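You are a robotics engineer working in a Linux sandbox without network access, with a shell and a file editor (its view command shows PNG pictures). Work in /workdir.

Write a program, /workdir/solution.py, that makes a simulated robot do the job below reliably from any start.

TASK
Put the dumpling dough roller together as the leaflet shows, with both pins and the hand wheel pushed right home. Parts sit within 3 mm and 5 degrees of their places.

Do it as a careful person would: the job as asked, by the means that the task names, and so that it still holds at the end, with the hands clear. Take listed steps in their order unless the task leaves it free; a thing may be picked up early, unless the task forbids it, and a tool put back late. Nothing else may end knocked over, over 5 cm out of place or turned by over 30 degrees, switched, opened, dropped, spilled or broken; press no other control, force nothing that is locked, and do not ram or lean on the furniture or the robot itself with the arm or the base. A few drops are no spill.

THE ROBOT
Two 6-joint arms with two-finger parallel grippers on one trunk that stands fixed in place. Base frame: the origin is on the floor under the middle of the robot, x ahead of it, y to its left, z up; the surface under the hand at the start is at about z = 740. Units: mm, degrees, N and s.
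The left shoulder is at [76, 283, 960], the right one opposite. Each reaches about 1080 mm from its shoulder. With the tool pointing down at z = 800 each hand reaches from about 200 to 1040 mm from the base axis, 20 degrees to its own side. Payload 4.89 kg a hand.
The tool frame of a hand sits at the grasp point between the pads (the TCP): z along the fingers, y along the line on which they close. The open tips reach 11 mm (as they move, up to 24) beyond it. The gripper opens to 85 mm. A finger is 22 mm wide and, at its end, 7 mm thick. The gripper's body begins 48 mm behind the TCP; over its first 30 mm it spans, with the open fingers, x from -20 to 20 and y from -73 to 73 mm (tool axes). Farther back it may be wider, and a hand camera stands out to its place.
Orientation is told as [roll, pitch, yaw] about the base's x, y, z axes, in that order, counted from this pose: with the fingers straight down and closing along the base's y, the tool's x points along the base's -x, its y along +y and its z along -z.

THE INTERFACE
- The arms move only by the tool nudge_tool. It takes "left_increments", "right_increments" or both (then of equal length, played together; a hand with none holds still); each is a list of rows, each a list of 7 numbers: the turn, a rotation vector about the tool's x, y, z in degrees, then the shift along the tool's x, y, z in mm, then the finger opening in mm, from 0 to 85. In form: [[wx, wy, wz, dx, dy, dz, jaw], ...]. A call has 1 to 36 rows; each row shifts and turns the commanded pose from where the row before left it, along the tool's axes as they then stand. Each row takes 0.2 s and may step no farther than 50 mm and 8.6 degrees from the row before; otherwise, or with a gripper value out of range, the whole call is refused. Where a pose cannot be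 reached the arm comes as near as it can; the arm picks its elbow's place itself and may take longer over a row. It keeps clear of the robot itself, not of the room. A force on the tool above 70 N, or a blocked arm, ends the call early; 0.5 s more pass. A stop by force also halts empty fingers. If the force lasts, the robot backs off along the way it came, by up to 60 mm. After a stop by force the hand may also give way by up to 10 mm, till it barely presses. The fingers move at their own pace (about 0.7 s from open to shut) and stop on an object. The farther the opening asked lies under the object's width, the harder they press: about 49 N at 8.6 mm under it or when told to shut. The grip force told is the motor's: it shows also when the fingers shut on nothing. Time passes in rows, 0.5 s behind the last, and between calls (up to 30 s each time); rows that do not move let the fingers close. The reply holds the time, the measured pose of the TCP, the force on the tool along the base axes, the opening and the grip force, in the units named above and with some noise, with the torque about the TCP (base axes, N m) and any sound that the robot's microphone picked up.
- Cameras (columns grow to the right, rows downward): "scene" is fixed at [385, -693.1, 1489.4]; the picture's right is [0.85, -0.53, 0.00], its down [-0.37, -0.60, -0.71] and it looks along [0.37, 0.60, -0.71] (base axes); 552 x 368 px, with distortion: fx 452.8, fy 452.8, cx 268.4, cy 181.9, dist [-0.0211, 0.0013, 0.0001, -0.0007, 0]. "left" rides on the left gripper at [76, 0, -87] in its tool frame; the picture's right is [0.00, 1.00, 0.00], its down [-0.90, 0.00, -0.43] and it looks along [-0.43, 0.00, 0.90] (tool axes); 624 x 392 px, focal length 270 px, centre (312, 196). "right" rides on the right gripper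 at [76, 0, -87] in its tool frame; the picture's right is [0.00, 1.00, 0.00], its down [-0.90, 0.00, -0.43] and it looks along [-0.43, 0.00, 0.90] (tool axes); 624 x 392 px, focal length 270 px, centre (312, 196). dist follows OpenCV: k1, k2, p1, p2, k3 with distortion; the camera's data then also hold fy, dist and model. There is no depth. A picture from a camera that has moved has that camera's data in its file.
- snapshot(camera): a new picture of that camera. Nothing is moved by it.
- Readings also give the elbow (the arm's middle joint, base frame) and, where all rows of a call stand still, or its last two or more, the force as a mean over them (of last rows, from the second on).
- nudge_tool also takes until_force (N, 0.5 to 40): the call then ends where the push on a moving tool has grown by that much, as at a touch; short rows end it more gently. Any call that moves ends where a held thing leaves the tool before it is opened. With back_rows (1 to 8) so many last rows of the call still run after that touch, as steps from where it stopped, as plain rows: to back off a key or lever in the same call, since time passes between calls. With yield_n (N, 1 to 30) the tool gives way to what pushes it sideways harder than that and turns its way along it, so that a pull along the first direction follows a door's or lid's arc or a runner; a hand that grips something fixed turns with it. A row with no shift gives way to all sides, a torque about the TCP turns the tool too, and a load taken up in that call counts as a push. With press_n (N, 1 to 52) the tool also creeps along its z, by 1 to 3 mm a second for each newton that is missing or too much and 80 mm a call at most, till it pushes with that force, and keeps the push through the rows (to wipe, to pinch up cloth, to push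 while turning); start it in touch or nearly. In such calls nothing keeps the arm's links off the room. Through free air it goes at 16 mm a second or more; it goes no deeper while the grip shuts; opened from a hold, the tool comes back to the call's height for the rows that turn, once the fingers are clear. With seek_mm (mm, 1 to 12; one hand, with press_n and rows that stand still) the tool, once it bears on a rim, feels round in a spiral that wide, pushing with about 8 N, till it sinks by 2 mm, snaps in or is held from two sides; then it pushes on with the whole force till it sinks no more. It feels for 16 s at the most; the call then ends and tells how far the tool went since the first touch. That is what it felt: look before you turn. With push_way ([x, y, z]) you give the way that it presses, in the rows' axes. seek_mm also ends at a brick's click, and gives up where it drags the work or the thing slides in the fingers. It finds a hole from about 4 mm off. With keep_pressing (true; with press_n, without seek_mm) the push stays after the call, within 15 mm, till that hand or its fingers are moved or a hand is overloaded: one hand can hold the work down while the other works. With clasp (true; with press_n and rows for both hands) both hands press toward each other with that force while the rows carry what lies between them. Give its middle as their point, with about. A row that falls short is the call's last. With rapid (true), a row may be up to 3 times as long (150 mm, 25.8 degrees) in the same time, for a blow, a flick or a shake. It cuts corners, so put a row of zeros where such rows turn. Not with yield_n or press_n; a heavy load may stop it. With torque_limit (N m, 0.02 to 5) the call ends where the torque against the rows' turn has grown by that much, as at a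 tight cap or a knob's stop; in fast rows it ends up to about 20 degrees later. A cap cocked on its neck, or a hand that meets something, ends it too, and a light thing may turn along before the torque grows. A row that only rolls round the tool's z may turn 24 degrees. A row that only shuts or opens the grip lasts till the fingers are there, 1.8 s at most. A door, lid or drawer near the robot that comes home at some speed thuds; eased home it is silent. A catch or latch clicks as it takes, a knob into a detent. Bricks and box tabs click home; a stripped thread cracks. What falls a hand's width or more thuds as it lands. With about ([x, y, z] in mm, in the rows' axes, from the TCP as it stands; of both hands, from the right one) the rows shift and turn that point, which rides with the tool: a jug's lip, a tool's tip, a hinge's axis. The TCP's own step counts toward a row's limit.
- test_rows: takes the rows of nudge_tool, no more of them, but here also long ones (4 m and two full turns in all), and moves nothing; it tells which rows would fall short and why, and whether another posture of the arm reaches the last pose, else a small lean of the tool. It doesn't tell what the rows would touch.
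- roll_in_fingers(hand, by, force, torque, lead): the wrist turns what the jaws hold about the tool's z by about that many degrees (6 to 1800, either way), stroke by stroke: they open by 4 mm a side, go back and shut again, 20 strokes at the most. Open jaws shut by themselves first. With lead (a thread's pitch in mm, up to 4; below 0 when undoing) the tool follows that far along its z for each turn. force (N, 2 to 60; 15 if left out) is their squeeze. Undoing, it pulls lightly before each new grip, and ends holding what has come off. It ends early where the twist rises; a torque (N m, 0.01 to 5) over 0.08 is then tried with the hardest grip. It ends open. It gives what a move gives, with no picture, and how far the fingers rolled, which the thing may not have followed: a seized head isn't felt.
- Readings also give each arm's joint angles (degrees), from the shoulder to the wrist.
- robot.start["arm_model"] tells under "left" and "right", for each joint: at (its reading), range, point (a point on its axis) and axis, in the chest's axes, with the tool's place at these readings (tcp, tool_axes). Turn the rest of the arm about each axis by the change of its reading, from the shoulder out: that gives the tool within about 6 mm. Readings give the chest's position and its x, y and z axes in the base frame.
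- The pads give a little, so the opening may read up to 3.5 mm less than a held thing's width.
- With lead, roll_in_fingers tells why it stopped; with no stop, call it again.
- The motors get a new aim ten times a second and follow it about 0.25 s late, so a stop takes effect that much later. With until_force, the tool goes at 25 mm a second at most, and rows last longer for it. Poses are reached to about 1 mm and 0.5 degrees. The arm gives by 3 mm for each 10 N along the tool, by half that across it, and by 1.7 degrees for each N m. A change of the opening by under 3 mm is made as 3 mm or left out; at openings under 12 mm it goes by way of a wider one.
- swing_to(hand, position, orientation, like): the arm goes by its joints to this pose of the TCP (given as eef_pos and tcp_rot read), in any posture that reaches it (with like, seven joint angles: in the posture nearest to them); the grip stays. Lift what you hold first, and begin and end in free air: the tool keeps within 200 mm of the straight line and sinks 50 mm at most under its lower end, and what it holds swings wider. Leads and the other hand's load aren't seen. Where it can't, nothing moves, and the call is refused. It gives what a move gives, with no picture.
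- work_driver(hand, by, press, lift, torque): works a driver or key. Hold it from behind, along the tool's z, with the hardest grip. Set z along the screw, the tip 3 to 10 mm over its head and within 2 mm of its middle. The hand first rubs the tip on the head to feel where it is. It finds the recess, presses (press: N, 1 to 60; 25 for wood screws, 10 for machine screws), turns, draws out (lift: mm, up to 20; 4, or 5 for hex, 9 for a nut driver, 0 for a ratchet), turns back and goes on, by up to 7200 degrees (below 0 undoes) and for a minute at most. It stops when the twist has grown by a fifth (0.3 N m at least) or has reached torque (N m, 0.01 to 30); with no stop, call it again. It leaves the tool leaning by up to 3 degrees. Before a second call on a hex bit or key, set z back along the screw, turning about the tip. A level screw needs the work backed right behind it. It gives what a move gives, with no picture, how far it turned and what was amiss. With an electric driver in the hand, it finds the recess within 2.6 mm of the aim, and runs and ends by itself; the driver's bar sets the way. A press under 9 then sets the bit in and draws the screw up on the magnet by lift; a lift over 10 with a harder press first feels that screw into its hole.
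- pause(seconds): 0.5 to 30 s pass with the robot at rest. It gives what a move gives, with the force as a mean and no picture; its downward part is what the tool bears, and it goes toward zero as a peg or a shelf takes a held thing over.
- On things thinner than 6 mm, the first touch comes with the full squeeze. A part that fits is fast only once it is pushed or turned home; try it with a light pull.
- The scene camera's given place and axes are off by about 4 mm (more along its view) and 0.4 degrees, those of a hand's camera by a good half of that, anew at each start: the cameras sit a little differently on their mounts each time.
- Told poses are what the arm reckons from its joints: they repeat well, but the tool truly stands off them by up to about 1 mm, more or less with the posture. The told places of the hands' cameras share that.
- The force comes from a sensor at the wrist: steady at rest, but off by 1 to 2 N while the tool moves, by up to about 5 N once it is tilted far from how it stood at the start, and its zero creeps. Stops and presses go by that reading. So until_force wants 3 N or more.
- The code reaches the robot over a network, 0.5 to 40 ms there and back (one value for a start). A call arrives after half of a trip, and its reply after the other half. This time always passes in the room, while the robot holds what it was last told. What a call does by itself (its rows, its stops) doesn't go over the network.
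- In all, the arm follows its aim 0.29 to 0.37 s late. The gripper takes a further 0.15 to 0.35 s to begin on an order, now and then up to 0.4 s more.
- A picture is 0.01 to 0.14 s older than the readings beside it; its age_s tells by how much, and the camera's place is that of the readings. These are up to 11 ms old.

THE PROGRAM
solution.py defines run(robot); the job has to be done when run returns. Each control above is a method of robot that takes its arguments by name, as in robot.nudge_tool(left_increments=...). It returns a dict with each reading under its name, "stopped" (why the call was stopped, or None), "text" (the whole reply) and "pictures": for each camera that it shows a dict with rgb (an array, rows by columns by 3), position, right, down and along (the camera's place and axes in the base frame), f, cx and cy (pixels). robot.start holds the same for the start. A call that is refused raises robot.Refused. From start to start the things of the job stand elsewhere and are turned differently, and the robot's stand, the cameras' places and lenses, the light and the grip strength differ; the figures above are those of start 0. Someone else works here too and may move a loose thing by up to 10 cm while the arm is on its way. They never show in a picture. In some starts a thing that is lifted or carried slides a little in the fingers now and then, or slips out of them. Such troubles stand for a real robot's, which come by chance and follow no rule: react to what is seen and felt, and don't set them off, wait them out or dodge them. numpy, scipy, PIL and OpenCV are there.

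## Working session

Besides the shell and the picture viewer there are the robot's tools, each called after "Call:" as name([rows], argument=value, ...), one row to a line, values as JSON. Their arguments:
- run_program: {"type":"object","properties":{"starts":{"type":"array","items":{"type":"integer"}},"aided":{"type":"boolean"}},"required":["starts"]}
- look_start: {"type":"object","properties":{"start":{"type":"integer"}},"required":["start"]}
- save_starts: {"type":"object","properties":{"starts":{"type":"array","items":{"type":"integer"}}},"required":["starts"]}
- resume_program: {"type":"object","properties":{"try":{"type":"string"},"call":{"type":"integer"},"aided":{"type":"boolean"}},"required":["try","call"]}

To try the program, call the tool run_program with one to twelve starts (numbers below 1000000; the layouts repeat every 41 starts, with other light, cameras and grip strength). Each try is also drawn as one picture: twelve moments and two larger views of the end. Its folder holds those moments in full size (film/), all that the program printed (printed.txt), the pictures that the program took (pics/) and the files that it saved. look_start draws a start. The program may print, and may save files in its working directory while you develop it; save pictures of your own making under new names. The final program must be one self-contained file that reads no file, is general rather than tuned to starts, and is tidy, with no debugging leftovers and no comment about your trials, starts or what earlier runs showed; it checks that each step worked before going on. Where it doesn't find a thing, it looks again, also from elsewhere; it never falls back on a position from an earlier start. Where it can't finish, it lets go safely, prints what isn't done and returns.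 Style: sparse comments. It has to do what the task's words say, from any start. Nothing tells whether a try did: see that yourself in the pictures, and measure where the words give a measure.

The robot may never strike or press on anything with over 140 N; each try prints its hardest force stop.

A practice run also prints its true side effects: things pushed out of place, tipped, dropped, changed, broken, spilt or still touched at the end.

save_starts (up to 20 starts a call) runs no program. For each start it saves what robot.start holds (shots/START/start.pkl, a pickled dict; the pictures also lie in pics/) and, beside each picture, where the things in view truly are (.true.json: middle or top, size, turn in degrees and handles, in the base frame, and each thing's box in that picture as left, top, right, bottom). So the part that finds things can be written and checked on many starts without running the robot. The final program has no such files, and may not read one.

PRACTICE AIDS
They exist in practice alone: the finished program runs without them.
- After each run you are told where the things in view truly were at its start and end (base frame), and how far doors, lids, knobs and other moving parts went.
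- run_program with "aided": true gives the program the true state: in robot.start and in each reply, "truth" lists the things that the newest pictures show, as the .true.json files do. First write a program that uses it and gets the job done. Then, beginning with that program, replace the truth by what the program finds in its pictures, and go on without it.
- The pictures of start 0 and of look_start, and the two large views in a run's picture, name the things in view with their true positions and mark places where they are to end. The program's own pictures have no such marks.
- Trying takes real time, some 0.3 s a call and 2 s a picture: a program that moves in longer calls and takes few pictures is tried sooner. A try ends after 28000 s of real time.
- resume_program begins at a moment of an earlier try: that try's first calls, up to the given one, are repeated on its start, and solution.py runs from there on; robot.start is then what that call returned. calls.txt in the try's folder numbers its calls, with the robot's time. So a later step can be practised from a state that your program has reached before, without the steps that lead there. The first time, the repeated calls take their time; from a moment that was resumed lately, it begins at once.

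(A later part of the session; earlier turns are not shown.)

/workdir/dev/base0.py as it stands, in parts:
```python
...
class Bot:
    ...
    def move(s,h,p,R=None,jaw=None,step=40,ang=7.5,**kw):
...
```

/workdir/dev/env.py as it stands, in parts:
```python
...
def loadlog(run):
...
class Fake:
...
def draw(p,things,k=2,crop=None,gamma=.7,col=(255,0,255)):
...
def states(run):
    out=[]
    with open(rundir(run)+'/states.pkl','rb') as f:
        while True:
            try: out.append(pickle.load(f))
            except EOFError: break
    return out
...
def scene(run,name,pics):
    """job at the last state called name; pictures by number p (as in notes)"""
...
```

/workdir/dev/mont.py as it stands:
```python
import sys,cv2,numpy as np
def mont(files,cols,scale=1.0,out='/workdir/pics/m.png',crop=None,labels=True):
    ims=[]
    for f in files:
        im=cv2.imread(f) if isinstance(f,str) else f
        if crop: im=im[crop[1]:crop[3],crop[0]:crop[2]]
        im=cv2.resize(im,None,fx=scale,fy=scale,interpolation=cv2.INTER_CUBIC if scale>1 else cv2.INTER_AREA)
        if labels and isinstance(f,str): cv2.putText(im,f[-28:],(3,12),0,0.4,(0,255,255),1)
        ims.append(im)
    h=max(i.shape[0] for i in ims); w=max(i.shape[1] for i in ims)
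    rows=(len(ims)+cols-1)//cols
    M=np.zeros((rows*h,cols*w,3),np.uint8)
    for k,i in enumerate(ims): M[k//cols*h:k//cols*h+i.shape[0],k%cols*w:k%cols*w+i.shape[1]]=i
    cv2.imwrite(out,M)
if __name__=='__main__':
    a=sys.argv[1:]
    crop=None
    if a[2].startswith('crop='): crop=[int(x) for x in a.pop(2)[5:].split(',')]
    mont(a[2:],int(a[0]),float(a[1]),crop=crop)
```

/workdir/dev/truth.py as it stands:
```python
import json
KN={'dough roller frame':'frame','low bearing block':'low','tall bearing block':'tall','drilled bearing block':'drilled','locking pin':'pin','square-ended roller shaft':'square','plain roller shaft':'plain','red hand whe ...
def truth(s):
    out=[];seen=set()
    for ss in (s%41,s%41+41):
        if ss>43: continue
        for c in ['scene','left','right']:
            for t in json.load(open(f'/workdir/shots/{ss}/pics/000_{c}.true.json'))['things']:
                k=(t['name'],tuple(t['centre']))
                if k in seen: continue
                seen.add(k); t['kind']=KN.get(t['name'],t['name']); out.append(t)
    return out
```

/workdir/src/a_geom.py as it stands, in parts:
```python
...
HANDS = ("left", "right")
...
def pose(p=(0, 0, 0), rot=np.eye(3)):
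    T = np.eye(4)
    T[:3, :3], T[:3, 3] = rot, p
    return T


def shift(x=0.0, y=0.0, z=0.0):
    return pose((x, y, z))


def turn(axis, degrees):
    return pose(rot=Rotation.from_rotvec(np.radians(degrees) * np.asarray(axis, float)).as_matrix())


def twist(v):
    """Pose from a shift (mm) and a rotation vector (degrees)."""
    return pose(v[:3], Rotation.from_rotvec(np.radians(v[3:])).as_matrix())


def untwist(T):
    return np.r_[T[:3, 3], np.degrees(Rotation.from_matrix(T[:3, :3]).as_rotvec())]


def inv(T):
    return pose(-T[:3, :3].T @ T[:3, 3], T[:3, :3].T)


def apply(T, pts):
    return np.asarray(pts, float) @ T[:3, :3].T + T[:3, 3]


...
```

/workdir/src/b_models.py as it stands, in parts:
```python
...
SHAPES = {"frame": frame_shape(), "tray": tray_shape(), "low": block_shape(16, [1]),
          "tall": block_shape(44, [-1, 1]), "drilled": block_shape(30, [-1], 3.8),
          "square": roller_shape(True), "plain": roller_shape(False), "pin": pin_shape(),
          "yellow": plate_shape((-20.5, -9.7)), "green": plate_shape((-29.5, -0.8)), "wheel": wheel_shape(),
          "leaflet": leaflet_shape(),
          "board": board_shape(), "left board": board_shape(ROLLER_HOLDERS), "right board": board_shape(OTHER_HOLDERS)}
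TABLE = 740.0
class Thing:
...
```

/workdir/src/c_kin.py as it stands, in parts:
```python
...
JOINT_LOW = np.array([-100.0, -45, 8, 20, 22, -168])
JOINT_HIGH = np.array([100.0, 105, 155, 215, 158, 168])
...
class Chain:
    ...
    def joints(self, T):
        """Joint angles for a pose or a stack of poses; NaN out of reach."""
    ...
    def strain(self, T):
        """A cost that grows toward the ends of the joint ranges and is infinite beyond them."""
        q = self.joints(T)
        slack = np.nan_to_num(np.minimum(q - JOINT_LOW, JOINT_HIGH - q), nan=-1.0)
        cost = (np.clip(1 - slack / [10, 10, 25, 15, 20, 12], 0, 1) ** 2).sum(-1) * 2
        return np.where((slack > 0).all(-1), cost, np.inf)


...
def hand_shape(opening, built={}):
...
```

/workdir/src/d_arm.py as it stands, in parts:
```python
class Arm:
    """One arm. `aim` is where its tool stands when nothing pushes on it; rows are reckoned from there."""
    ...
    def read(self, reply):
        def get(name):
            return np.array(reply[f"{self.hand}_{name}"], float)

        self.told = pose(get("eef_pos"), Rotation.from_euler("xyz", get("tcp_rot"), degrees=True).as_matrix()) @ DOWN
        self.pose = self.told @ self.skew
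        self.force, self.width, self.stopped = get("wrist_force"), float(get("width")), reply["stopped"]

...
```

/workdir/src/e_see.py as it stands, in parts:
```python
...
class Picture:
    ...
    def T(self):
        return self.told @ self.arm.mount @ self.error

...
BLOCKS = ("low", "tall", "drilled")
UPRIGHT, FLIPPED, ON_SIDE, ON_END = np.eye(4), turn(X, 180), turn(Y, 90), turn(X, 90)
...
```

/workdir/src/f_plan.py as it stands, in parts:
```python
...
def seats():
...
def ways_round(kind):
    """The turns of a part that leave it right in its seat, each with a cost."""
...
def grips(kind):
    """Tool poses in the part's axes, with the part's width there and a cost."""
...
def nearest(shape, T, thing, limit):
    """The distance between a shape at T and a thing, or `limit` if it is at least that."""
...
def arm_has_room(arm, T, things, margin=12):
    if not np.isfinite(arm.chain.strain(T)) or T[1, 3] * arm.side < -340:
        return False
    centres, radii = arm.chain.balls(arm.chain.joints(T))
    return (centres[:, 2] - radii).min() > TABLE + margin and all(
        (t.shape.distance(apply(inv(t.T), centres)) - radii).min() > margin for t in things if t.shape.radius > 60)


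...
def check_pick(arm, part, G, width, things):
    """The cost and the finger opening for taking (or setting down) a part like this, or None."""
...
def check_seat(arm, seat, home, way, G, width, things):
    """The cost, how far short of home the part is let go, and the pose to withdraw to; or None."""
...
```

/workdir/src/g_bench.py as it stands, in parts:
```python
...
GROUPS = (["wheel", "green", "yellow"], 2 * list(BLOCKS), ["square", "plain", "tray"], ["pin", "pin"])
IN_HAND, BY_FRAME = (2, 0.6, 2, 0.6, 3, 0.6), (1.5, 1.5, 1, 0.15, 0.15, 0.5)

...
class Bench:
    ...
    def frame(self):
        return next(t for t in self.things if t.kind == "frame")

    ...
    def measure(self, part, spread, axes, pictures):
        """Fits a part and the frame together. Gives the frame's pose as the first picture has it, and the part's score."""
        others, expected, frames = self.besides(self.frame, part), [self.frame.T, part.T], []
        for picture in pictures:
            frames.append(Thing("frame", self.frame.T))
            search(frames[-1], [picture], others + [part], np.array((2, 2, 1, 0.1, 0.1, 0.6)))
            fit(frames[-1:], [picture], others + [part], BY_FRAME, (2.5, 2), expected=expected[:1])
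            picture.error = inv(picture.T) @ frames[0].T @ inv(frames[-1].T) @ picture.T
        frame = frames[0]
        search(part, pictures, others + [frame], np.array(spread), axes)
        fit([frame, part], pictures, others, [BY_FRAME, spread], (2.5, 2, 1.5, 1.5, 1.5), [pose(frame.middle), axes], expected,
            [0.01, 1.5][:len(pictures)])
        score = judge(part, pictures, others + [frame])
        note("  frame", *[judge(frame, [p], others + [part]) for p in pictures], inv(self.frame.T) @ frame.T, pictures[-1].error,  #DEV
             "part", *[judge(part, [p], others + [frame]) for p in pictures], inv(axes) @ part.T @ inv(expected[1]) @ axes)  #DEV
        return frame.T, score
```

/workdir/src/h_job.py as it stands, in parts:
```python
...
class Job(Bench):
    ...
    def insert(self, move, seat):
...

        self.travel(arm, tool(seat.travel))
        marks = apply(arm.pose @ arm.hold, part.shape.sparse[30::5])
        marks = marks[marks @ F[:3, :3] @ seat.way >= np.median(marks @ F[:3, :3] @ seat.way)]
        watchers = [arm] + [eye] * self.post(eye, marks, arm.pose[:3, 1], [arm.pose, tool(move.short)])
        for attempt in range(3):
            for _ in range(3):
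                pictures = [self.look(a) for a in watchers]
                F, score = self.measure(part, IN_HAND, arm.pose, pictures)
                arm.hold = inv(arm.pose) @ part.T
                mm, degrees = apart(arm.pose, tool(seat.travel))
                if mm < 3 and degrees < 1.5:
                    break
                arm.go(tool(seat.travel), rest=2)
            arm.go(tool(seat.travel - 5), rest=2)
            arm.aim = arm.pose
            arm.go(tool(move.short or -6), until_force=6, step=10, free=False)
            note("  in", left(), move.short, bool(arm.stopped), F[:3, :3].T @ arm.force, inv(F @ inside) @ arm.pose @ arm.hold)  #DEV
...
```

Call:
resume_program(try="014_start36", call=230, aided=true)

```text
start 36: the program ran to its end; ended at 612 s after 34 calls; force stops 0; side effects: roller outlet is still touched; picture: runs/015_start36/film.png
truly, at the start (base frame, mm): dough roller frame middle [795.0, 0.0, 813.0], turned -90.0 degrees; low bearing block middle [677.0, 365.0, 755.0], turned -90.0 degrees; tall bearing block middle [677.0, 290.0, 769.0], turned -90.0 degrees; drilled bearing block middle [677.0, 215.0, 762.0], turned -90.0 degrees; locking pin middle [543.0, -340.0, 749.0], turned 101.0 degrees; low bearing block middle [792.0, 421.0, 753.0], turned -75.0 degrees; tall bearing block middle [771.0, 332.0, 769.0], turned 136.0 degrees; drilled bearing block middle [914.0, -96.0, 755.0], turned 116.0 degrees; locking pin middle [698.0, -388.0, 767.0], turned -90.0 degrees; square-ended roller shaft middle [830.0, 289.0, 776.0], turned -90.0 degrees; plain roller shaft middle [961.0, 322.0, 767.0], turned -176.0 degrees; red hand wheel middle [847.0, -383.0, 806.0], turned -90.0 degrees; flour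 tray middle [543.0, -237.0, 752.0], turned -82.0 degrees; yellow guard plate middle [795.0, -225.0, 806.0], turned -90.0 degrees; green outlet plate middle [885.0, -225.0, 806.0], turned -90.0 degrees; grey parts board middle [795.0, 290.0, 758.0], turned -90.0 degrees
truly, at the end (base frame, mm): dough roller frame middle [796.0, 0.0, 813.0], turned -90.0 degrees; low bearing block middle [796.0, 56.0, 804.0], turned -90.0 degrees; tall bearing block middle [796.0, -56.0, 834.0], turned -90.0 degrees; drilled bearing block middle [796.0, 56.0, 871.0], turned -90.0 degrees; locking pin middle [787.0, -56.0, 874.0], turned -90.0 degrees; low bearing block middle [796.0, -57.0, 804.0], turned -90.0 degrees; tall bearing block middle [796.0, 56.0, 834.0], turned 90.0 degrees; drilled bearing block middle [797.0, -56.0, 871.0], turned 91.0 degrees; locking pin middle [786.0, 56.0, 874.0], turned -90.0 degrees; square-ended roller shaft middle [796.0, -9.0, 812.0], turned -90.0 degrees; plain roller shaft middle [796.0, 6.0, 856.0], turned -90.0 degrees; red hand wheel middle [847.0, -383.0, 806.0], turned -90.0 degrees; flour tray middle [796.0, 0.0, 760.0], turned 90.0 degrees; yellow guard plate middle [795.0, -225.0, 806.0], turned -90.0 degrees; green outlet plate middle [823.0, 0.0, 951.0], turned 91.0 degrees; leaflet middle [1071.0, -9.0, 873.0], turned -91.0 degrees
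the part does not go in
```

```bash
cd /workdir; d=$(ls -d runs/* | tail -1); echo $d; cat $d/notes.txt | cut -c1-260
```

```text
runs/015_start36
c230 p0 t0 green plate 0.37 1 right at [886.0 -225.2 805.9] G [6.1 0.0 60.5 -0.0 -165.0 -0.0] short 0
c233 p1 t522   pick 0.98 [0.7 0.2 -0.4 0.3 0.5 -0.1]
c236 p1 t527   closed 3.90 4 [-0.1 -0.0 -0.3 -0.0 -0.1 -0.2] [0.6 0.1 0.9]
c237 p1 t529   lifted 3.90 [0.6 0.3 -0.3]
c240 p1 t545   posted [-299.4 0.0 80.2] [1.0 -0.0 0.0]
c242 p3 t545   frame 0.85 0.84 [-0.5 0.3 0.4 0.0 -0.0 0.3] [0.5 0.6 0.4 -0.1 0.1 0.1] part 0.77 0.91 [0.8 -0.2 -0.3 -0.4 -0.5 -0.4]
c244 p3 t548   in 96.73 0 True [0.9 -0.2 0.3] [0.6 0.2 96.7 0.1 -0.3 -0.0]
c245 p3 t565   text ['the right tool went since the first touch: [-0.3, 0.1, -2.4]']
c245 p3 t565   felt 94.19 None [1.1 -2.1 8.3] [0.8 -0.7 94.2 0.3 -0.5 2.7]
c248 p5 t566   frame 0.82 0.86 [-0.3 0.4 0.3 -0.0 -0.0 0.3] [0.4 0.7 0.7 -0.1 0.0 0.1] part 0.82 0.89 [0.6 0.1 0.0 -0.1 -2.4 -0.1]
c251 p7 t568   frame 0.79 0.84 [0.0 0.5 0.4 0.0 -0.1 0.2] [0.3 0.8 1.1 -0.0 0.0 0.1] part 0.91 0.92 [-0.2 -0.0 0.4 -1.1 -0.1 -0.4]
c253 p7 t571   in 96.44 0 True [1.3 -0.7 0.3] [-0.2 0.4 96.4 0.2 -0.0 -0.0]
c254 p7 t588   text ['the right tool went since the first touch: [-0.9, -1.0, -0.3]']
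c254 p7 t588   felt 95.97 None [1.7 0.4 6.9] [0.6 -0.5 96.0 0.4 0.2 0.6]
c257 p9 t589   frame 0.81 0.83 [0.0 0.4 0.1 0.0 -0.0 0.3] [0.2 0.7 0.9 -0.0 0.0 0.1] part 0.91 0.92 [0.4 -0.7 -0.4 -0.1 -0.2 0.6]
c260 p11 t591   frame 0.81 0.82 [-0.3 0.6 0.5 0.0 -0.0 0.2] [0.5 1.0 1.0 -0.0 0.1 0.1] part 0.93 0.92 [-0.0 0.4 -0.1 0.0 0.0 -0.5]
c262 p11 t594   in 96.13 0 True [1.4 -0.1 0.3] [0.0 0.3 96.1 -0.0 -0.1 -0.1]
c263 p11 t611   text ['the right tool went since the first touch: [-1.2, -0.8, -0.3]']
c263 p11 t611   felt 95.86 None [1.2 1.0 6.7] [0.4 -0.1 95.9 0.7 0.2 -0.9]
c264 p11 t612 TROUBLE the part does not go in
```

```bash
cd /workdir; cat > /tmp/a.py <<'E'
exec(open('/workdir/dev/env.py').read())
job,P=scene('015_start36',-1,[10,11])
eye,arm=job.arms; arm.pose=P[0].tool; part=arm.load; part.T=arm.pose@arm.hold
F,s=job.measure(part,IN_HAND,arm.pose,P); job.frame.T=F; print(part.T[:3,3],F[:3,3],untwist(inv(F)@part.T),untwist(inv(arm.pose)@part.T))
print([(t['name'],t['centre'],t['yaw'],t['tilt']) for p in P for t in p.truth if 'green' in t['name'] or 'frame' in t['name']])
ims=[draw(P[0],job.things,3,(220,60,400,330),gamma=1),draw(P[1],job.things,3,(190,60,450,330),gamma=1)]
cv2.imwrite('/workdir/pics/m.png',np.hstack(ims))
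E
python3 /tmp/a.py | cut -c1-420
```

```text
  frame 0.81 0.82 [-0.3  0.6  0.5  0.  -0.   0.2] [ 0.5  1.   1.  -0.   0.1  0.1] part 0.93 0.87 [-0.   0.1  0.   0.1  0.  -0.1]
[827.04   0.84 954.96] [796.17   0.5  740.54] [ -0.08  30.98 214.4    0.35   0.06   0.5 ] [-11.4    1.7   59.12   0.93 161.89  -2.57]
[('dough roller frame', [796.0, 0.0, 813.0], -90.0, 0), ('green outlet plate', [825.0, 0.0, 955.0], 91.0, 1), ('dough roller frame', [796.0, 0.0, 813.0], -90.0, 0), ('green outlet plate', [825.0, 0.0, 955.0], 91.0, 1)]
```

View /workdir/pics/m.png

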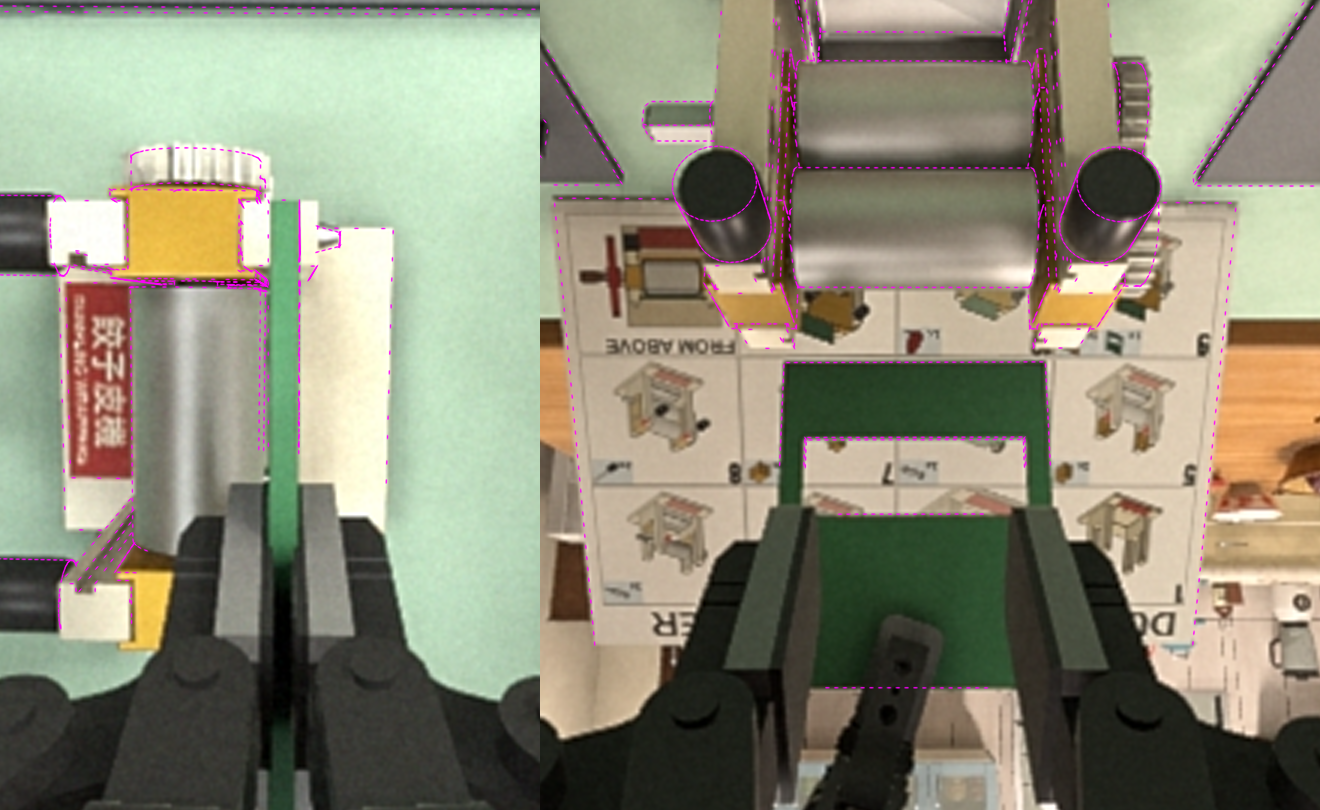

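```bash
cd /workdir; python3 - <<'E'
s=open('src/g_bench.py').read()
s=s.replace("IN_HAND, BY_FRAME = (2, 0.6, 2, 0.6, 3, 0.6), (1.5","IN_HAND, BY_FRAME = (2, 0.1, 2, 0.12, 3, 0.15), (1.5")
s=s.replace("[0.01, 1.5][:len(pictures)])","[0.7, 1.5][:len(pictures)])")
s=s.replace('''inv(self.frame.T) @ frame.T, pictures[-1].error,''','''inv(self.frame.T) @ frame.T, *[p.error[:3, 3] for p in pictures],''')
open('src/g_bench.py','w').write(s)
s=open('src/h_job.py').read()
s=s.replace('''                F, score = self.measure(part, IN_HAND, arm.pose, pictures)
''','''                part.T = arm.pose @ twist(untwist(arm.hold @ move.G) * (1, 0, 1, 0, 1, 0)) @ inv(move.G)
                F, score = self.measure(part, IN_HAND, arm.pose, pictures)
''')
open('src/h_job.py','w').write(s)
E
cat > /tmp/a.py <<'E'
exec(open('/workdir/dev/env.py').read())
G=inv(states('015_start36')[-1]['arms'][1]['hold']); G=twist([6.1,0,60.5,0,-165,0])
for k in (2,4,6,8,10):
    job,P=scene('015_start36',-1,[k,k+1])
    eye,arm=job.arms; arm.pose=P[0].tool; part=arm.load; part.T=arm.pose@twist(untwist(arm.hold@G)*(1,0,1,0,1,0)*(k>2))@inv(G)
    F,s=job.measure(part,IN_HAND,arm.pose,P); print(untwist(inv(F)@part.T),[(t['centre'],t['yaw'],t['tilt']) for p in P[:1] for t in p.truth if 'green' in t['name']])
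E
python3 /tmp/a.py | cut -c1-420;  python3 dev/resume.py 014_start36 "green"
```

```text
  frame 0.85 0.86 [-0.2  0.4  0.2 -0.  -0.   0.3] [0.37 0.15 0.28] [0.34 0.44 0.24] part 0.81 0.86 [ 0.7 -0.  -0.3 -0.  -0.5 -0. ]
[  0.45  29.28 214.92   0.25  -0.5   -0.35] [([825.0, 0.0, 955.0], 90.0, 1)]
  frame 0.82 0.86 [-0.1  0.6  0.2 -0.  -0.   0.3] [0.29 0.06 0.18] [0.35 0.46 0.46] part 0.84 0.83 [-0.1 -0.  -0.2 -0.   0.2 -0.1]
[  0.62  30.42 210.79  -0.39  -1.71  -0.  ] [([826.0, -1.0, 951.0], 90.0, 2)]
  frame 0.78 0.86 [ 0.1  0.6  0.1 -0.  -0.1  0.2] [0.32 0.1  0.17] [0.38 0.35 0.31] part 0.83 0.85 [ 0.3 -0.  -0.1 -0.  -0.1 -0.1]
[  0.14  29.26 215.1   -1.    -0.59  -0.4 ] [([825.0, 0.0, 955.0], 90.0, 1)]
  frame 0.82 0.86 [ 0.1  0.6  0.  -0.  -0.   0.3] [ 0.49 -0.    0.13] [0.17 0.38 0.45] part 0.8 0.85 [ 0.  -0.  -0.5 -0.  -0.  -0. ]
[  0.24  26.08 211.28  -2.39  -0.37   0.08] [([822.0, 0.0, 951.0], 91.0, 2)]
  frame 0.8 0.86 [-0.1  0.6  0.2  0.  -0.   0.2] [0.35 0.06 0.23] [0.35 0.43 0.31] part 0.85 0.85 [ 0.  -0.  -0.5 -0.  -0.  -0. ]
[ -0.12  29.29 215.29  -1.49   0.01   0.16] [([825.0, 0.0, 955.0], 91.0, 1)]
1455 lines
resume 014_start36 call 230 green plate
```

Call:
resume_program(try="014_start36", call=230, aided=true)

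```text
start 36: the program ran to its end; ended at 685 s after 73 calls; force stops 0; side effects: none; picture: runs/016_start36/film.png
truly, at the start (base frame, mm): dough roller frame middle [795.0, 0.0, 813.0], turned -90.0 degrees; low bearing block middle [677.0, 365.0, 755.0], turned -90.0 degrees; tall bearing block middle [677.0, 290.0, 769.0], turned -90.0 degrees; drilled bearing block middle [677.0, 215.0, 762.0], turned -90.0 degrees; locking pin middle [543.0, -340.0, 749.0], turned 101.0 degrees; low bearing block middle [792.0, 421.0, 753.0], turned -75.0 degrees; tall bearing block middle [771.0, 332.0, 769.0], turned 136.0 degrees; drilled bearing block middle [914.0, -96.0, 755.0], turned 116.0 degrees; locking pin middle [698.0, -388.0, 767.0], turned -90.0 degrees; square-ended roller shaft middle [830.0, 289.0, 776.0], turned -90.0 degrees; plain roller shaft middle [961.0, 322.0, 767.0], turned -176.0 degrees; red hand wheel middle [847.0, -383.0, 806.0], turned -90.0 degrees; flour tray middle [543.0, -237.0, 752.0], turned -82.0 degrees; yellow guard plate middle [795.0, -225.0, 806.0], turned -90.0 degrees; green outlet plate middle [885.0, -225.0, 806.0], turned -90.0 degrees; grey parts board middle [795.0, 290.0, 758.0], turned -90.0 degrees
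truly, at the end (base frame, mm): dough roller frame middle [796.0, 0.0, 813.0], turned -90.0 degrees; low bearing block middle [796.0, 56.0, 804.0], turned -90.0 degrees; tall bearing block middle [796.0, -56.0, 834.0], turned -90.0 degrees; drilled bearing block middle [796.0, 56.0, 871.0], turned -90.0 degrees; locking pin middle [787.0, -56.0, 874.0], turned -90.0 degrees; low bearing block middle [796.0, -57.0, 804.0], turned -90.0 degrees; tall bearing block middle [796.0, 56.0, 834.0], turned 90.0 degrees; drilled bearing block middle [796.0, -56.0, 871.0], turned 91.0 degrees; locking pin middle [786.0, 56.0, 874.0], turned -90.0 degrees; square-ended roller shaft middle [796.0, -9.0, 812.0], turned -90.0 degrees; plain roller shaft middle [796.0, 6.0, 856.0], turned -90.0 degrees; red hand wheel middle [796.0, -113.0, 811.0], turned -90.0 degrees; flour tray middle [796.0, 0.0, 760.0], turned 90.0 degrees; yellow guard plate middle [766.0, 0.0, 849.0], turned -90.0 degrees; green outlet plate middle [826.0, 0.0, 849.0], turned 90.0 degrees; grey parts board middle [795.0, -290.0, 763.0], turned -90.0 degrees
```

```bash
cd /workdir; d=$(ls -d runs/* | tail -1); echo $d; cat $d/notes.txt | cut -c1-260
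```

```text
runs/016_start36
c230 p0 t0 green plate 0.37 1 right at [886.0 -225.2 805.9] G [6.1 0.0 60.5 -0.0 -165.0 -0.0] short 0
c233 p1 t522   pick 0.97 [0.8 0.6 -0.5 0.3 0.6 -0.1]
c236 p1 t527   closed 3.90 4 [-0.4 0.0 -0.2 0.0 0.2 -0.1] [0.5 -0.4 1.1]
c237 p1 t529   lifted 3.90 [0.7 0.1 -0.4]
c240 p1 t544   posted [-299.4 0.0 80.2] [1.0 0.0 0.0]
c242 p3 t544   frame 0.82 0.85 [0.0 0.4 0.3 -0.0 -0.0 0.2] [0.3 0.0 0.4] [0.2 0.7 0.2] part 0.79 0.90 [0.7 -0.0 -0.6 -0.0 -0.7 -0.0]
c244 p3 t551   in 0.19 0 True [1.0 -0.4 1.2] [-0.7 0.4 0.2 0.1 0.1 -0.0]
c248 p5 t554   frame 0.82 0.86 [0.1 0.4 0.5 0.0 -0.0 0.3] [-0.0 0.1 0.4] [0.2 0.9 0.2] part 0.98 0.84 [-0.2 -0.3 -0.9 -0.2 -0.1 0.0]
c248 p5 t554   seated 0.97 [-0.2 -0.2 -1.1 -0.2 -0.1 0.0]
c249 p5 t560 yellow plate 0.00 1 right at [795.9 -224.9 805.5] G [0.0 0.0 60.6 0.0 180.0 0.0] short 0
c252 p6 t565   pick 0.97 [-1.2 -0.8 1.5 -0.1 0.3 0.0]
c255 p6 t570   closed 3.90 4 [0.5 -0.4 0.3 -0.0 0.0 -0.2] [0.5 -0.7 0.5]
c256 p6 t572   lifted 3.90 [0.1 -0.5 -0.7]
c258 p6 t584   posted [-299.4 0.0 80.2] [1.0 0.0 0.0]
c260 p8 t584   frame 0.75 0.85 [-0.4 0.9 0.3 0.0 0.0 0.3] [0.3 0.0 0.3] [0.7 0.9 0.4] part 0.94 0.90 [-0.8 -0.0 0.7 0.1 -0.2 0.1]
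c262 p8 t587   in 96.81 0 True [0.5 0.4 0.4] [0.7 -0.4 96.8 -0.1 -0.3 0.2]
c263 p8 t604   text ['the right tool went since the first touch: [1.6, 0.5, -2.0]']
c263 p8 t604   felt 94.31 None [-1.4 -1.0 8.6] [-0.5 1.3 94.3 0.1 -0.2 -1.3]
c266 p10 t606   frame 0.79 0.90 [-0.4 0.5 0.1 -0.0 0.0 0.2] [0.1 0.1 0.3] [0.6 0.5 -0.1] part 0.93 0.96 [0.1 -0.0 -0.4 0.1 -2.1 -0.1]
c269 p12 t607   frame 0.84 0.85 [-0.2 0.8 0.2 -0.0 0.1 0.4] [0.2 0.1 0.2] [0.5 0.6 0.3] part 0.94 0.93 [0.4 -0.0 0.2 0.1 -0.2 0.0]
c271 p12 t610   in 96.93 0 True [-0.0 -0.2 1.4] [-0.0 0.5 96.9 -0.0 -0.1 -0.0]
c272 p12 t627   text ['the right tool went since the first touch: [0.8, 0.2, -1.8]']
c272 p12 t627   felt 94.93 None [-1.3 -0.9 7.3] [-0.4 1.2 94.9 -0.0 -0.3 0.7]
c275 p14 t629   frame 0.77 0.89 [-0.2 0.7 0.1 -0.0 0.1 0.2] [0.2 0.1 0.3] [0.5 0.5 -0.4] part 0.91 0.95 [0.5 -0.0 -0.4 0.1 -1.9 0.1]
c278 p16 t630   frame 0.76 0.85 [-0.3 0.7 0.1 -0.0 0.0 0.4] [0.2 0.1 0.2] [0.6 0.6 0.2] part 0.90 0.94 [-0.0 -0.0 0.2 0.1 -0.1 0.0]
c280 p16 t637   in -0.08 0 True [1.0 -0.2 1.4] [-0.3 0.2 -0.1 0.1 0.0 0.1]
c284 p18 t640   frame 0.80 0.85 [-0.3 0.3 0.3 -0.0 -0.0 0.2] [-0.2 0.1 0.3] [0.7 0.6 0.3] part 0.90 0.93 [-0.1 -0.0 0.5 0.0 -0.4 0.0]
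c284 p18 t640   seated 0.93 [0.0 0.4 0.3 0.0 -0.3 0.2]
c285 p18 t646 hand wheel 1.00 1 right at [847.9 -362.7 806.1] G [1.5 0.0 59.8 127.3 -127.3 0.0] short 8
c288 p19 t653   pick 0.81 [-0.2 -0.1 -0.0 -0.3 -0.2 0.0]
c291 p19 t658   closed 12.00 12 [-0.8 -0.6 -0.4 -0.1 0.0 0.2] [0.3 0.0 0.3]
c292 p19 t660   lifted 12.00 [0.2 -0.7 -1.9]
c294 p19 t673   posted [-211.7 211.7 80.2] [-0.0 1.0 -0.0]
c296 p21 t673   frame 0.85 0.92 [-0.6 0.4 0.3 0.0 0.0 0.2] [0.4 -0.3 -0.1] [0.5 -0.2 0.7] part 0.77 0.86 [-0.2 -0.0 0.0 0.0 0.7 -0.0]
c298 p21 t676   in 8.36 8 False [1.4 2.4 -1.6] [8.4 -0.3 -0.3 0.0 -0.4 -0.1]
c302 p23 t680   frame 0.85 0.91 [-0.2 0.4 0.5 0.0 0.0 0.2] [0.2 0.0 -0.1] [0.2 -0.0 0.6] part 0.78 0.80 [8.4 -0.3 -0.7 -0.4 -0.3 -0.0]
c302 p23 t680   seated 0.80 [8.0 -0.3 -0.9 -0.4 -0.3 -0.0]
```

```bash
cd /workdir
cat > dev/synth.py <<'E'
def synth(s):
    out=[]
    for t in truth(s):
        k=t['kind']; c=np.array(t['centre']); 
        if k=='board': k='left board' if c[1]>truth(s)[0]['centre'][1] else 'right board'
        if k not in SHAPES: continue
        R=turn(Z,t['yaw'])
        if k=='wheel': R=R@turn(Y,{114:114,90:-90}.get(t['tilt'],t['tilt']))
        elif k in BLOCKS and t['tilt']>70: R=R@ON_SIDE
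        T=pose(c)@R@pose(-SHAPES[k].middle)
        if 'board' in k or k in('frame','leaflet'): T[2,3]=TABLE
        out.append(Thing(k,T))
    return sorted(out,key=lambda t:['leaflet','frame','left board','right board',t.kind].index(t.kind))
E
cat > /tmp/a.py <<'E'
exec(open('/workdir/dev/env.py').read()); exec(open('/workdir/dev/synth.py').read())
for s in range(41):
    T=synth(s); d={t.kind:t for t in T}
    print(s,len(T),*[untwist(d[k].T)[[0,1,5]].round().astype(int) if k in d else None for k in('frame','leaflet')],end=' | ')
    if s%3==2: print()
for s in (0,1,2,9,12,13,21,35):
    th=pickle.load(open(f'/workdir/dev/world{s}.pkl','rb'))[0]; print(s,untwist(th[0][1])[[0,1,5]].round(),end=' ')
E
python3 /tmp/a.py
```

```text
0 17 [ 745   51 -112] None | 1 17 [676  51   9] None | 2 17 [810  31  91] None | 
3 16 [750 -53 -67] None | 4 16 [798 -36 -88] None | 5 16 [ 819  -33 -107] None | 
6 16 [ 691  -98 -169] None | 7 16 [ 703 -105  -75] None | 8 16 [688 -85 -48] None | 
9 16 [790  73 -61] None | 10 16 [ 763 -146   14] None | 11 16 [854 -97 -19] None | 
12 16 [ 687  -73 -170] None | 13 16 [896 -83 116] None | 14 16 [799 -16 -93] None | 
15 16 [ 790    9 -162] None | 16 16 [ 797  -60 -116] None | 17 16 [808 -29 160] None | 
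18 16 [742  90  95] None | 19 16 [763  13 -77] None | 20 16 [833 -14 -74] None | 
21 16 [807 -32  33] None | 22 16 [710 -66 -16] None | 23 16 [664  44 -89] None | 
24 16 [671  68  10] None | 25 16 [749 -43 -57] None | 26 16 [670 -44 -90] None | 
27 16 [745 -50 -90] None | 28 16 [758 -27 -93] None | 29 16 [702  26 -84] None | 
30 16 [762  26 -85] None | 31 16 [ 731 -140   91] None | 32 16 [750 -51 107] None | 
33 16 [805 -23 -88] None | 34 16 [ 645 -100  -90] None | 35 16 [ 854 -175  -95] None | 
36 16 [795   0 -90] None | 37 16 [845 -50 -90] None | 38 16 [743  12 160] None | 
39 16 [746 -23  12] None | 40 16 [697  38 -90] None | 0 [984.  49. -91.] 1 [925.  45. -91.] 2 [1025.   76.  -88.] 9 [1029.   93.  -89.] 12 [ 927. -114.  -92.] 13 [1130.  -51.  -91.] 21 [1031.  -33.  -90.] 35 [1110. -226.  -87.] 
```

```bash
cd /workdir; cat > dev/seats.py <<'E'
exec(open('/workdir/dev/env.py').read()); exec(open('/workdir/dev/synth.py').read())
arms=[Arm(Fake(loadlog('012_start0')[0][2]),h) for h in HANDS]
def best(seat,F,T):
    G,w,c=grips(seat.kind); out=[]
    for arm in arms:
        opts=[]
        for S,sc in ways_round(seat.kind):
            home=F@seat.T@S; way=F[:3,:3]@seat.way; tools=home@G; tilt=np.degrees(np.arccos(np.clip(-tools[:,2,2],-1,1)))
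            cost=(tilt/45)**2+c/2+sc+np.maximum(arm.chain.strain(tools),arm.chain.strain(tools-pose(seat.travel*way)+np.eye(4)))
            opts+=[(cost[g],g,home,tilt[g]) for g in range(len(G)) if np.isfinite(cost[g]) and tilt[g]<100]
        r='-'
        for cost,g,home,tilt in sorted(opts,key=lambda o:o[0])[:300]:
            k=check_seat(arm,seat,home,F[:3,:3]@seat.way,G[g],w[g],T)
            if k: r=f'{cost+k[0]:.0f}'; break
        out.append(r)
    return '/'.join(out)
for s in map(int,sys.argv[1:]):
    T=[t for t in synth(s) if t.kind in('frame','left board','right board')]; F=T[0].T; T.append(Thing('leaflet',shift(F[0,3]+222,F[1,3],TABLE)@turn(Z,-90))); out=[]
    for seat in seats():
        out.append(seat.kind[:3]+' '+best(seat,F,T)); T.append(Thing(seat.kind,F@seat.T)); T[-1].built=True
    print(s,untwist(F)[[0,1,5]].round().astype(int),' '.join(out),flush=True)
E
python3 dev/seats.py 13 2 21 11 35 37 20 17 1 10 39 18 31 32 22 5
```

```text
13 [896 -83 116] tra -/- low -/3 low 4/3 squ 1/0 tal -/0 tal 0/0 pla 0/0 dri -/2 dri 2/2 pin -/- pin 1/- gre 1/1 yel 1/- whe 2/2
2 [810  31  91] tra 0/0 low 3/3 low 3/3 squ 0/0 tal 0/0 tal 0/0 pla 0/0 dri 2/2 dri 2/2 pin 1/0 pin 0/2 gre 0/0 yel 0/1 whe 1/2
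21 [807 -32  33] tra 0/0 low 3/3 low 3/4 squ 0/0 tal 0/0 tal 0/1 pla 0/0 dri 2/2 dri 2/2 pin 0/0 pin 2/0 gre 0/0 yel 1/0 whe -/-
11 [854 -97 -19] tra -/0 low 3/3 low -/3 squ 0/0 tal 0/0 tal -/0 pla 0/0 dri 2/2 dri -/2 pin 0/0 pin 1/0 gre 1/0 yel 1/0 whe -/-
35 [ 854 -175  -95] tra -/0 low 4/3 low 4/3 squ 1/0 tal 0/0 tal 1/0 pla 0/0 dri 2/2 dri 3/2 pin 0/0 pin 0/0 gre -/0 yel 1/0 whe 3/1
37 [845 -50 -90] tra -/0 low 3/3 low 4/3 squ 0/0 tal 0/0 tal 0/0 pla 0/0 dri 2/2 dri 2/2 pin 0/0 pin 0/0 gre 1/1 yel 0/0 whe 2/1
20 [833 -14 -74] tra 0/0 low 3/3 low 3/3 squ 0/0 tal 0/0 tal 0/0 pla 0/0 dri 2/2 dri 2/2 pin 0/0 pin 0/0 gre 0/3 yel 0/0 whe 2/1
17 [808 -29 160] tra 0/0 low -/3 low 3/3 squ 0/0 tal -/0 tal 0/0 pla 0/0 dri -/2 dri 2/2 pin 0/1 pin 0/0 gre 0/0 yel 0/0 whe 1/1
1 [676  51   9] tra 0/0 low 3/3 low 3/3 squ 0/0 tal 0/0 tal 0/0 pla 0/0 dri 2/2 dri 2/2 pin 0/0 pin 0/0 gre 0/0 yel 0/0 whe -/-
10 [ 763 -146   14] tra 2/0 low 3/3 low 4/3 squ 0/0 tal 0/0 tal 0/0 pla 0/0 dri 2/2 dri 2/2 pin 0/0 pin 2/0 gre 0/0 yel 1/0 whe -/-
39 [746 -23  12] tra 0/0 low 3/3 low 3/3 squ 0/0 tal 0/0 tal 0/0 pla 0/0 dri 2/2 dri 2/2 pin 0/0 pin 0/0 gre 0/0 yel 0/0 whe -/-
18 [742  90  95] tra 0/0 low 3/3 low 3/3 squ 0/0 tal 0/0 tal 0/0 pla 0/0 dri 2/2 dri 2/2 pin 0/0 pin 0/1 gre 0/0 yel 0/0 whe 1/2
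31 [ 731 -140   91] tra 0/0 low 3/3 low 3/3 squ 0/0 tal 0/0 tal 0/0 pla 0/0 dri 2/2 dri 2/2 pin 1/0 pin 0/0 gre 0/0 yel 0/0 whe 1/1
32 [750 -51 107] tra 0/0 low 3/3 low 3/3 squ 0/0 tal 0/0 tal 0/0 pla 0/0 dri 2/2 dri 2/2 pin 1/0 pin 0/0 gre 0/0 yel 0/0 whe 1/1
22 [710 -66 -16] tra 0/0 low 3/3 low 3/3 squ 0/0 tal 0/0 tal 0/0 pla 0/0 dri 2/2 dri 2/2 pin 0/0 pin 0/0 gre 0/0 yel 0/0 whe -/-
5 [ 819  -33 -107] tra 0/0 low 3/3 low 3/3 squ 0/0 tal 0/0 tal 0/0 pla 0/0 dri 2/2 dri 2/2 pin 0/0 pin 0/0 gre 3/0 yel 0/0 whe 2/1
```

```bash
cd /workdir; cat > /tmp/a.py <<'E'
exec(open('/workdir/dev/env.py').read())
from collections import Counter
arms=[Arm(Fake(loadlog('012_start0')[0][2]),h) for h in HANDS]
for s in (0,1,2,21,9):
    th,m,er,top=pickle.load(open(f'/workdir/dev/world{s}.pkl','rb')); T=[Thing(*t) for t in th]; F=T[1].T
    w=[t for t in T if t.kind=='wheel'][0]; T=T[:4]+[Thing(x.kind,F@x.T) for x in seats()[:-1]]
    for t in T[4:]: t.built=True
    G,W,C=grips('wheel'); arm=arms[1]; why=Counter(); good=[]
    for g in range(len(G)):
        t=w.T@G[g]; h=hand_shape(W[g]+6)
        if t[2,2]>0.2 or apply(t,h.corners)[:,2].min()<TABLE+.7: continue
        if not np.isfinite(arm.chain.strain(t)): r='joint%d'%np.nan_to_num(np.minimum(arm.chain.joints(t)-JOINT_LOW,JOINT_HIGH-arm.chain.joints(t)),nan=-999).argmin()
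        elif not arm_has_room(arm,t,T): r='arm'
        elif nearest(hand_shape(W[g]+8),t,w,1)<1: r='self'
        elif not check_pick(arm,w,G[g],W[g],T): r='room'
        else: r='ok'; good.append(g)
        why[r]+=1
    seat=seats()[-1]; ok=[[g for g in range(len(G)) if (F@seat.T@S@G[g])[2,2]<0 and check_seat(arm,seat,F@seat.T@S,F[:3,:3]@seat.way,G[g],W[g],T)] for S,_ in ways_round('wheel')]
    print(s,w.T[:3,3].round(),w.T[:3,0].round(1),w.T[:3,2].round(1),dict(why),good,'\n   seat',[len(o) for o in ok],[[g for g in o if g in good] for o in ok])
E
python3 /tmp/a.py
```

```text
0 [ 946. -239.  771.] [-0.4  0.1 -0.9] [ 0.9 -0.3 -0.4] {'joint3': 12, 'arm': 12, 'joint4': 4} [] 
   seat [12, 16, 14, 18] [[], [], [], []]
1 [ 899. -289.  772.] [-0.4  0.1 -0.9] [ 0.9 -0.3 -0.4] {'joint3': 16, 'arm': 8, 'joint4': 4} [] 
   seat [0, 6, 2, 0] [[], [], [], []]
2 [ 928. -337.  800.] [ 1.  -0.  -0.2] [0.2 0.  1. ] {'joint1': 40, 'joint2': 6, 'room': 2} [] 
   seat [8, 8, 8, 8] [[], [], [], []]
21 [ 930. -373.  800.] [-0.9  0.5 -0. ] [-0.  0.  1.] {'ok': 20, 'room': 2, 'joint2': 2, 'joint1': 18, 'joint4': 6, 'arm': 1} [0, 1, 2, 3, 80, 81, 82, 83, 84, 85, 86, 87, 88, 89, 90, 91, 92, 93, 94, 95] 
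   seat [0, 0, 0, 0] [[], [], [], []]
9 [1003. -287.  751.] [0. 0. 1.] [ 1.  0. -0.] {'joint5': 3, 'ok': 33, 'joint1': 24} [97, 101, 105, 106, 107, 110, 111, 114, 115, 116, 117, 120, 121, 124, 125, 126, 127, 130, 131, 134, 135, 136, 137, 138, 139, 142, 143, 146, 147, 148, 149, 152, 153] 
   seat [5, 5, 9, 13] [[], [], [105, 110, 111, 114, 115, 124, 125], [138, 139, 142, 143, 152, 153]]
```

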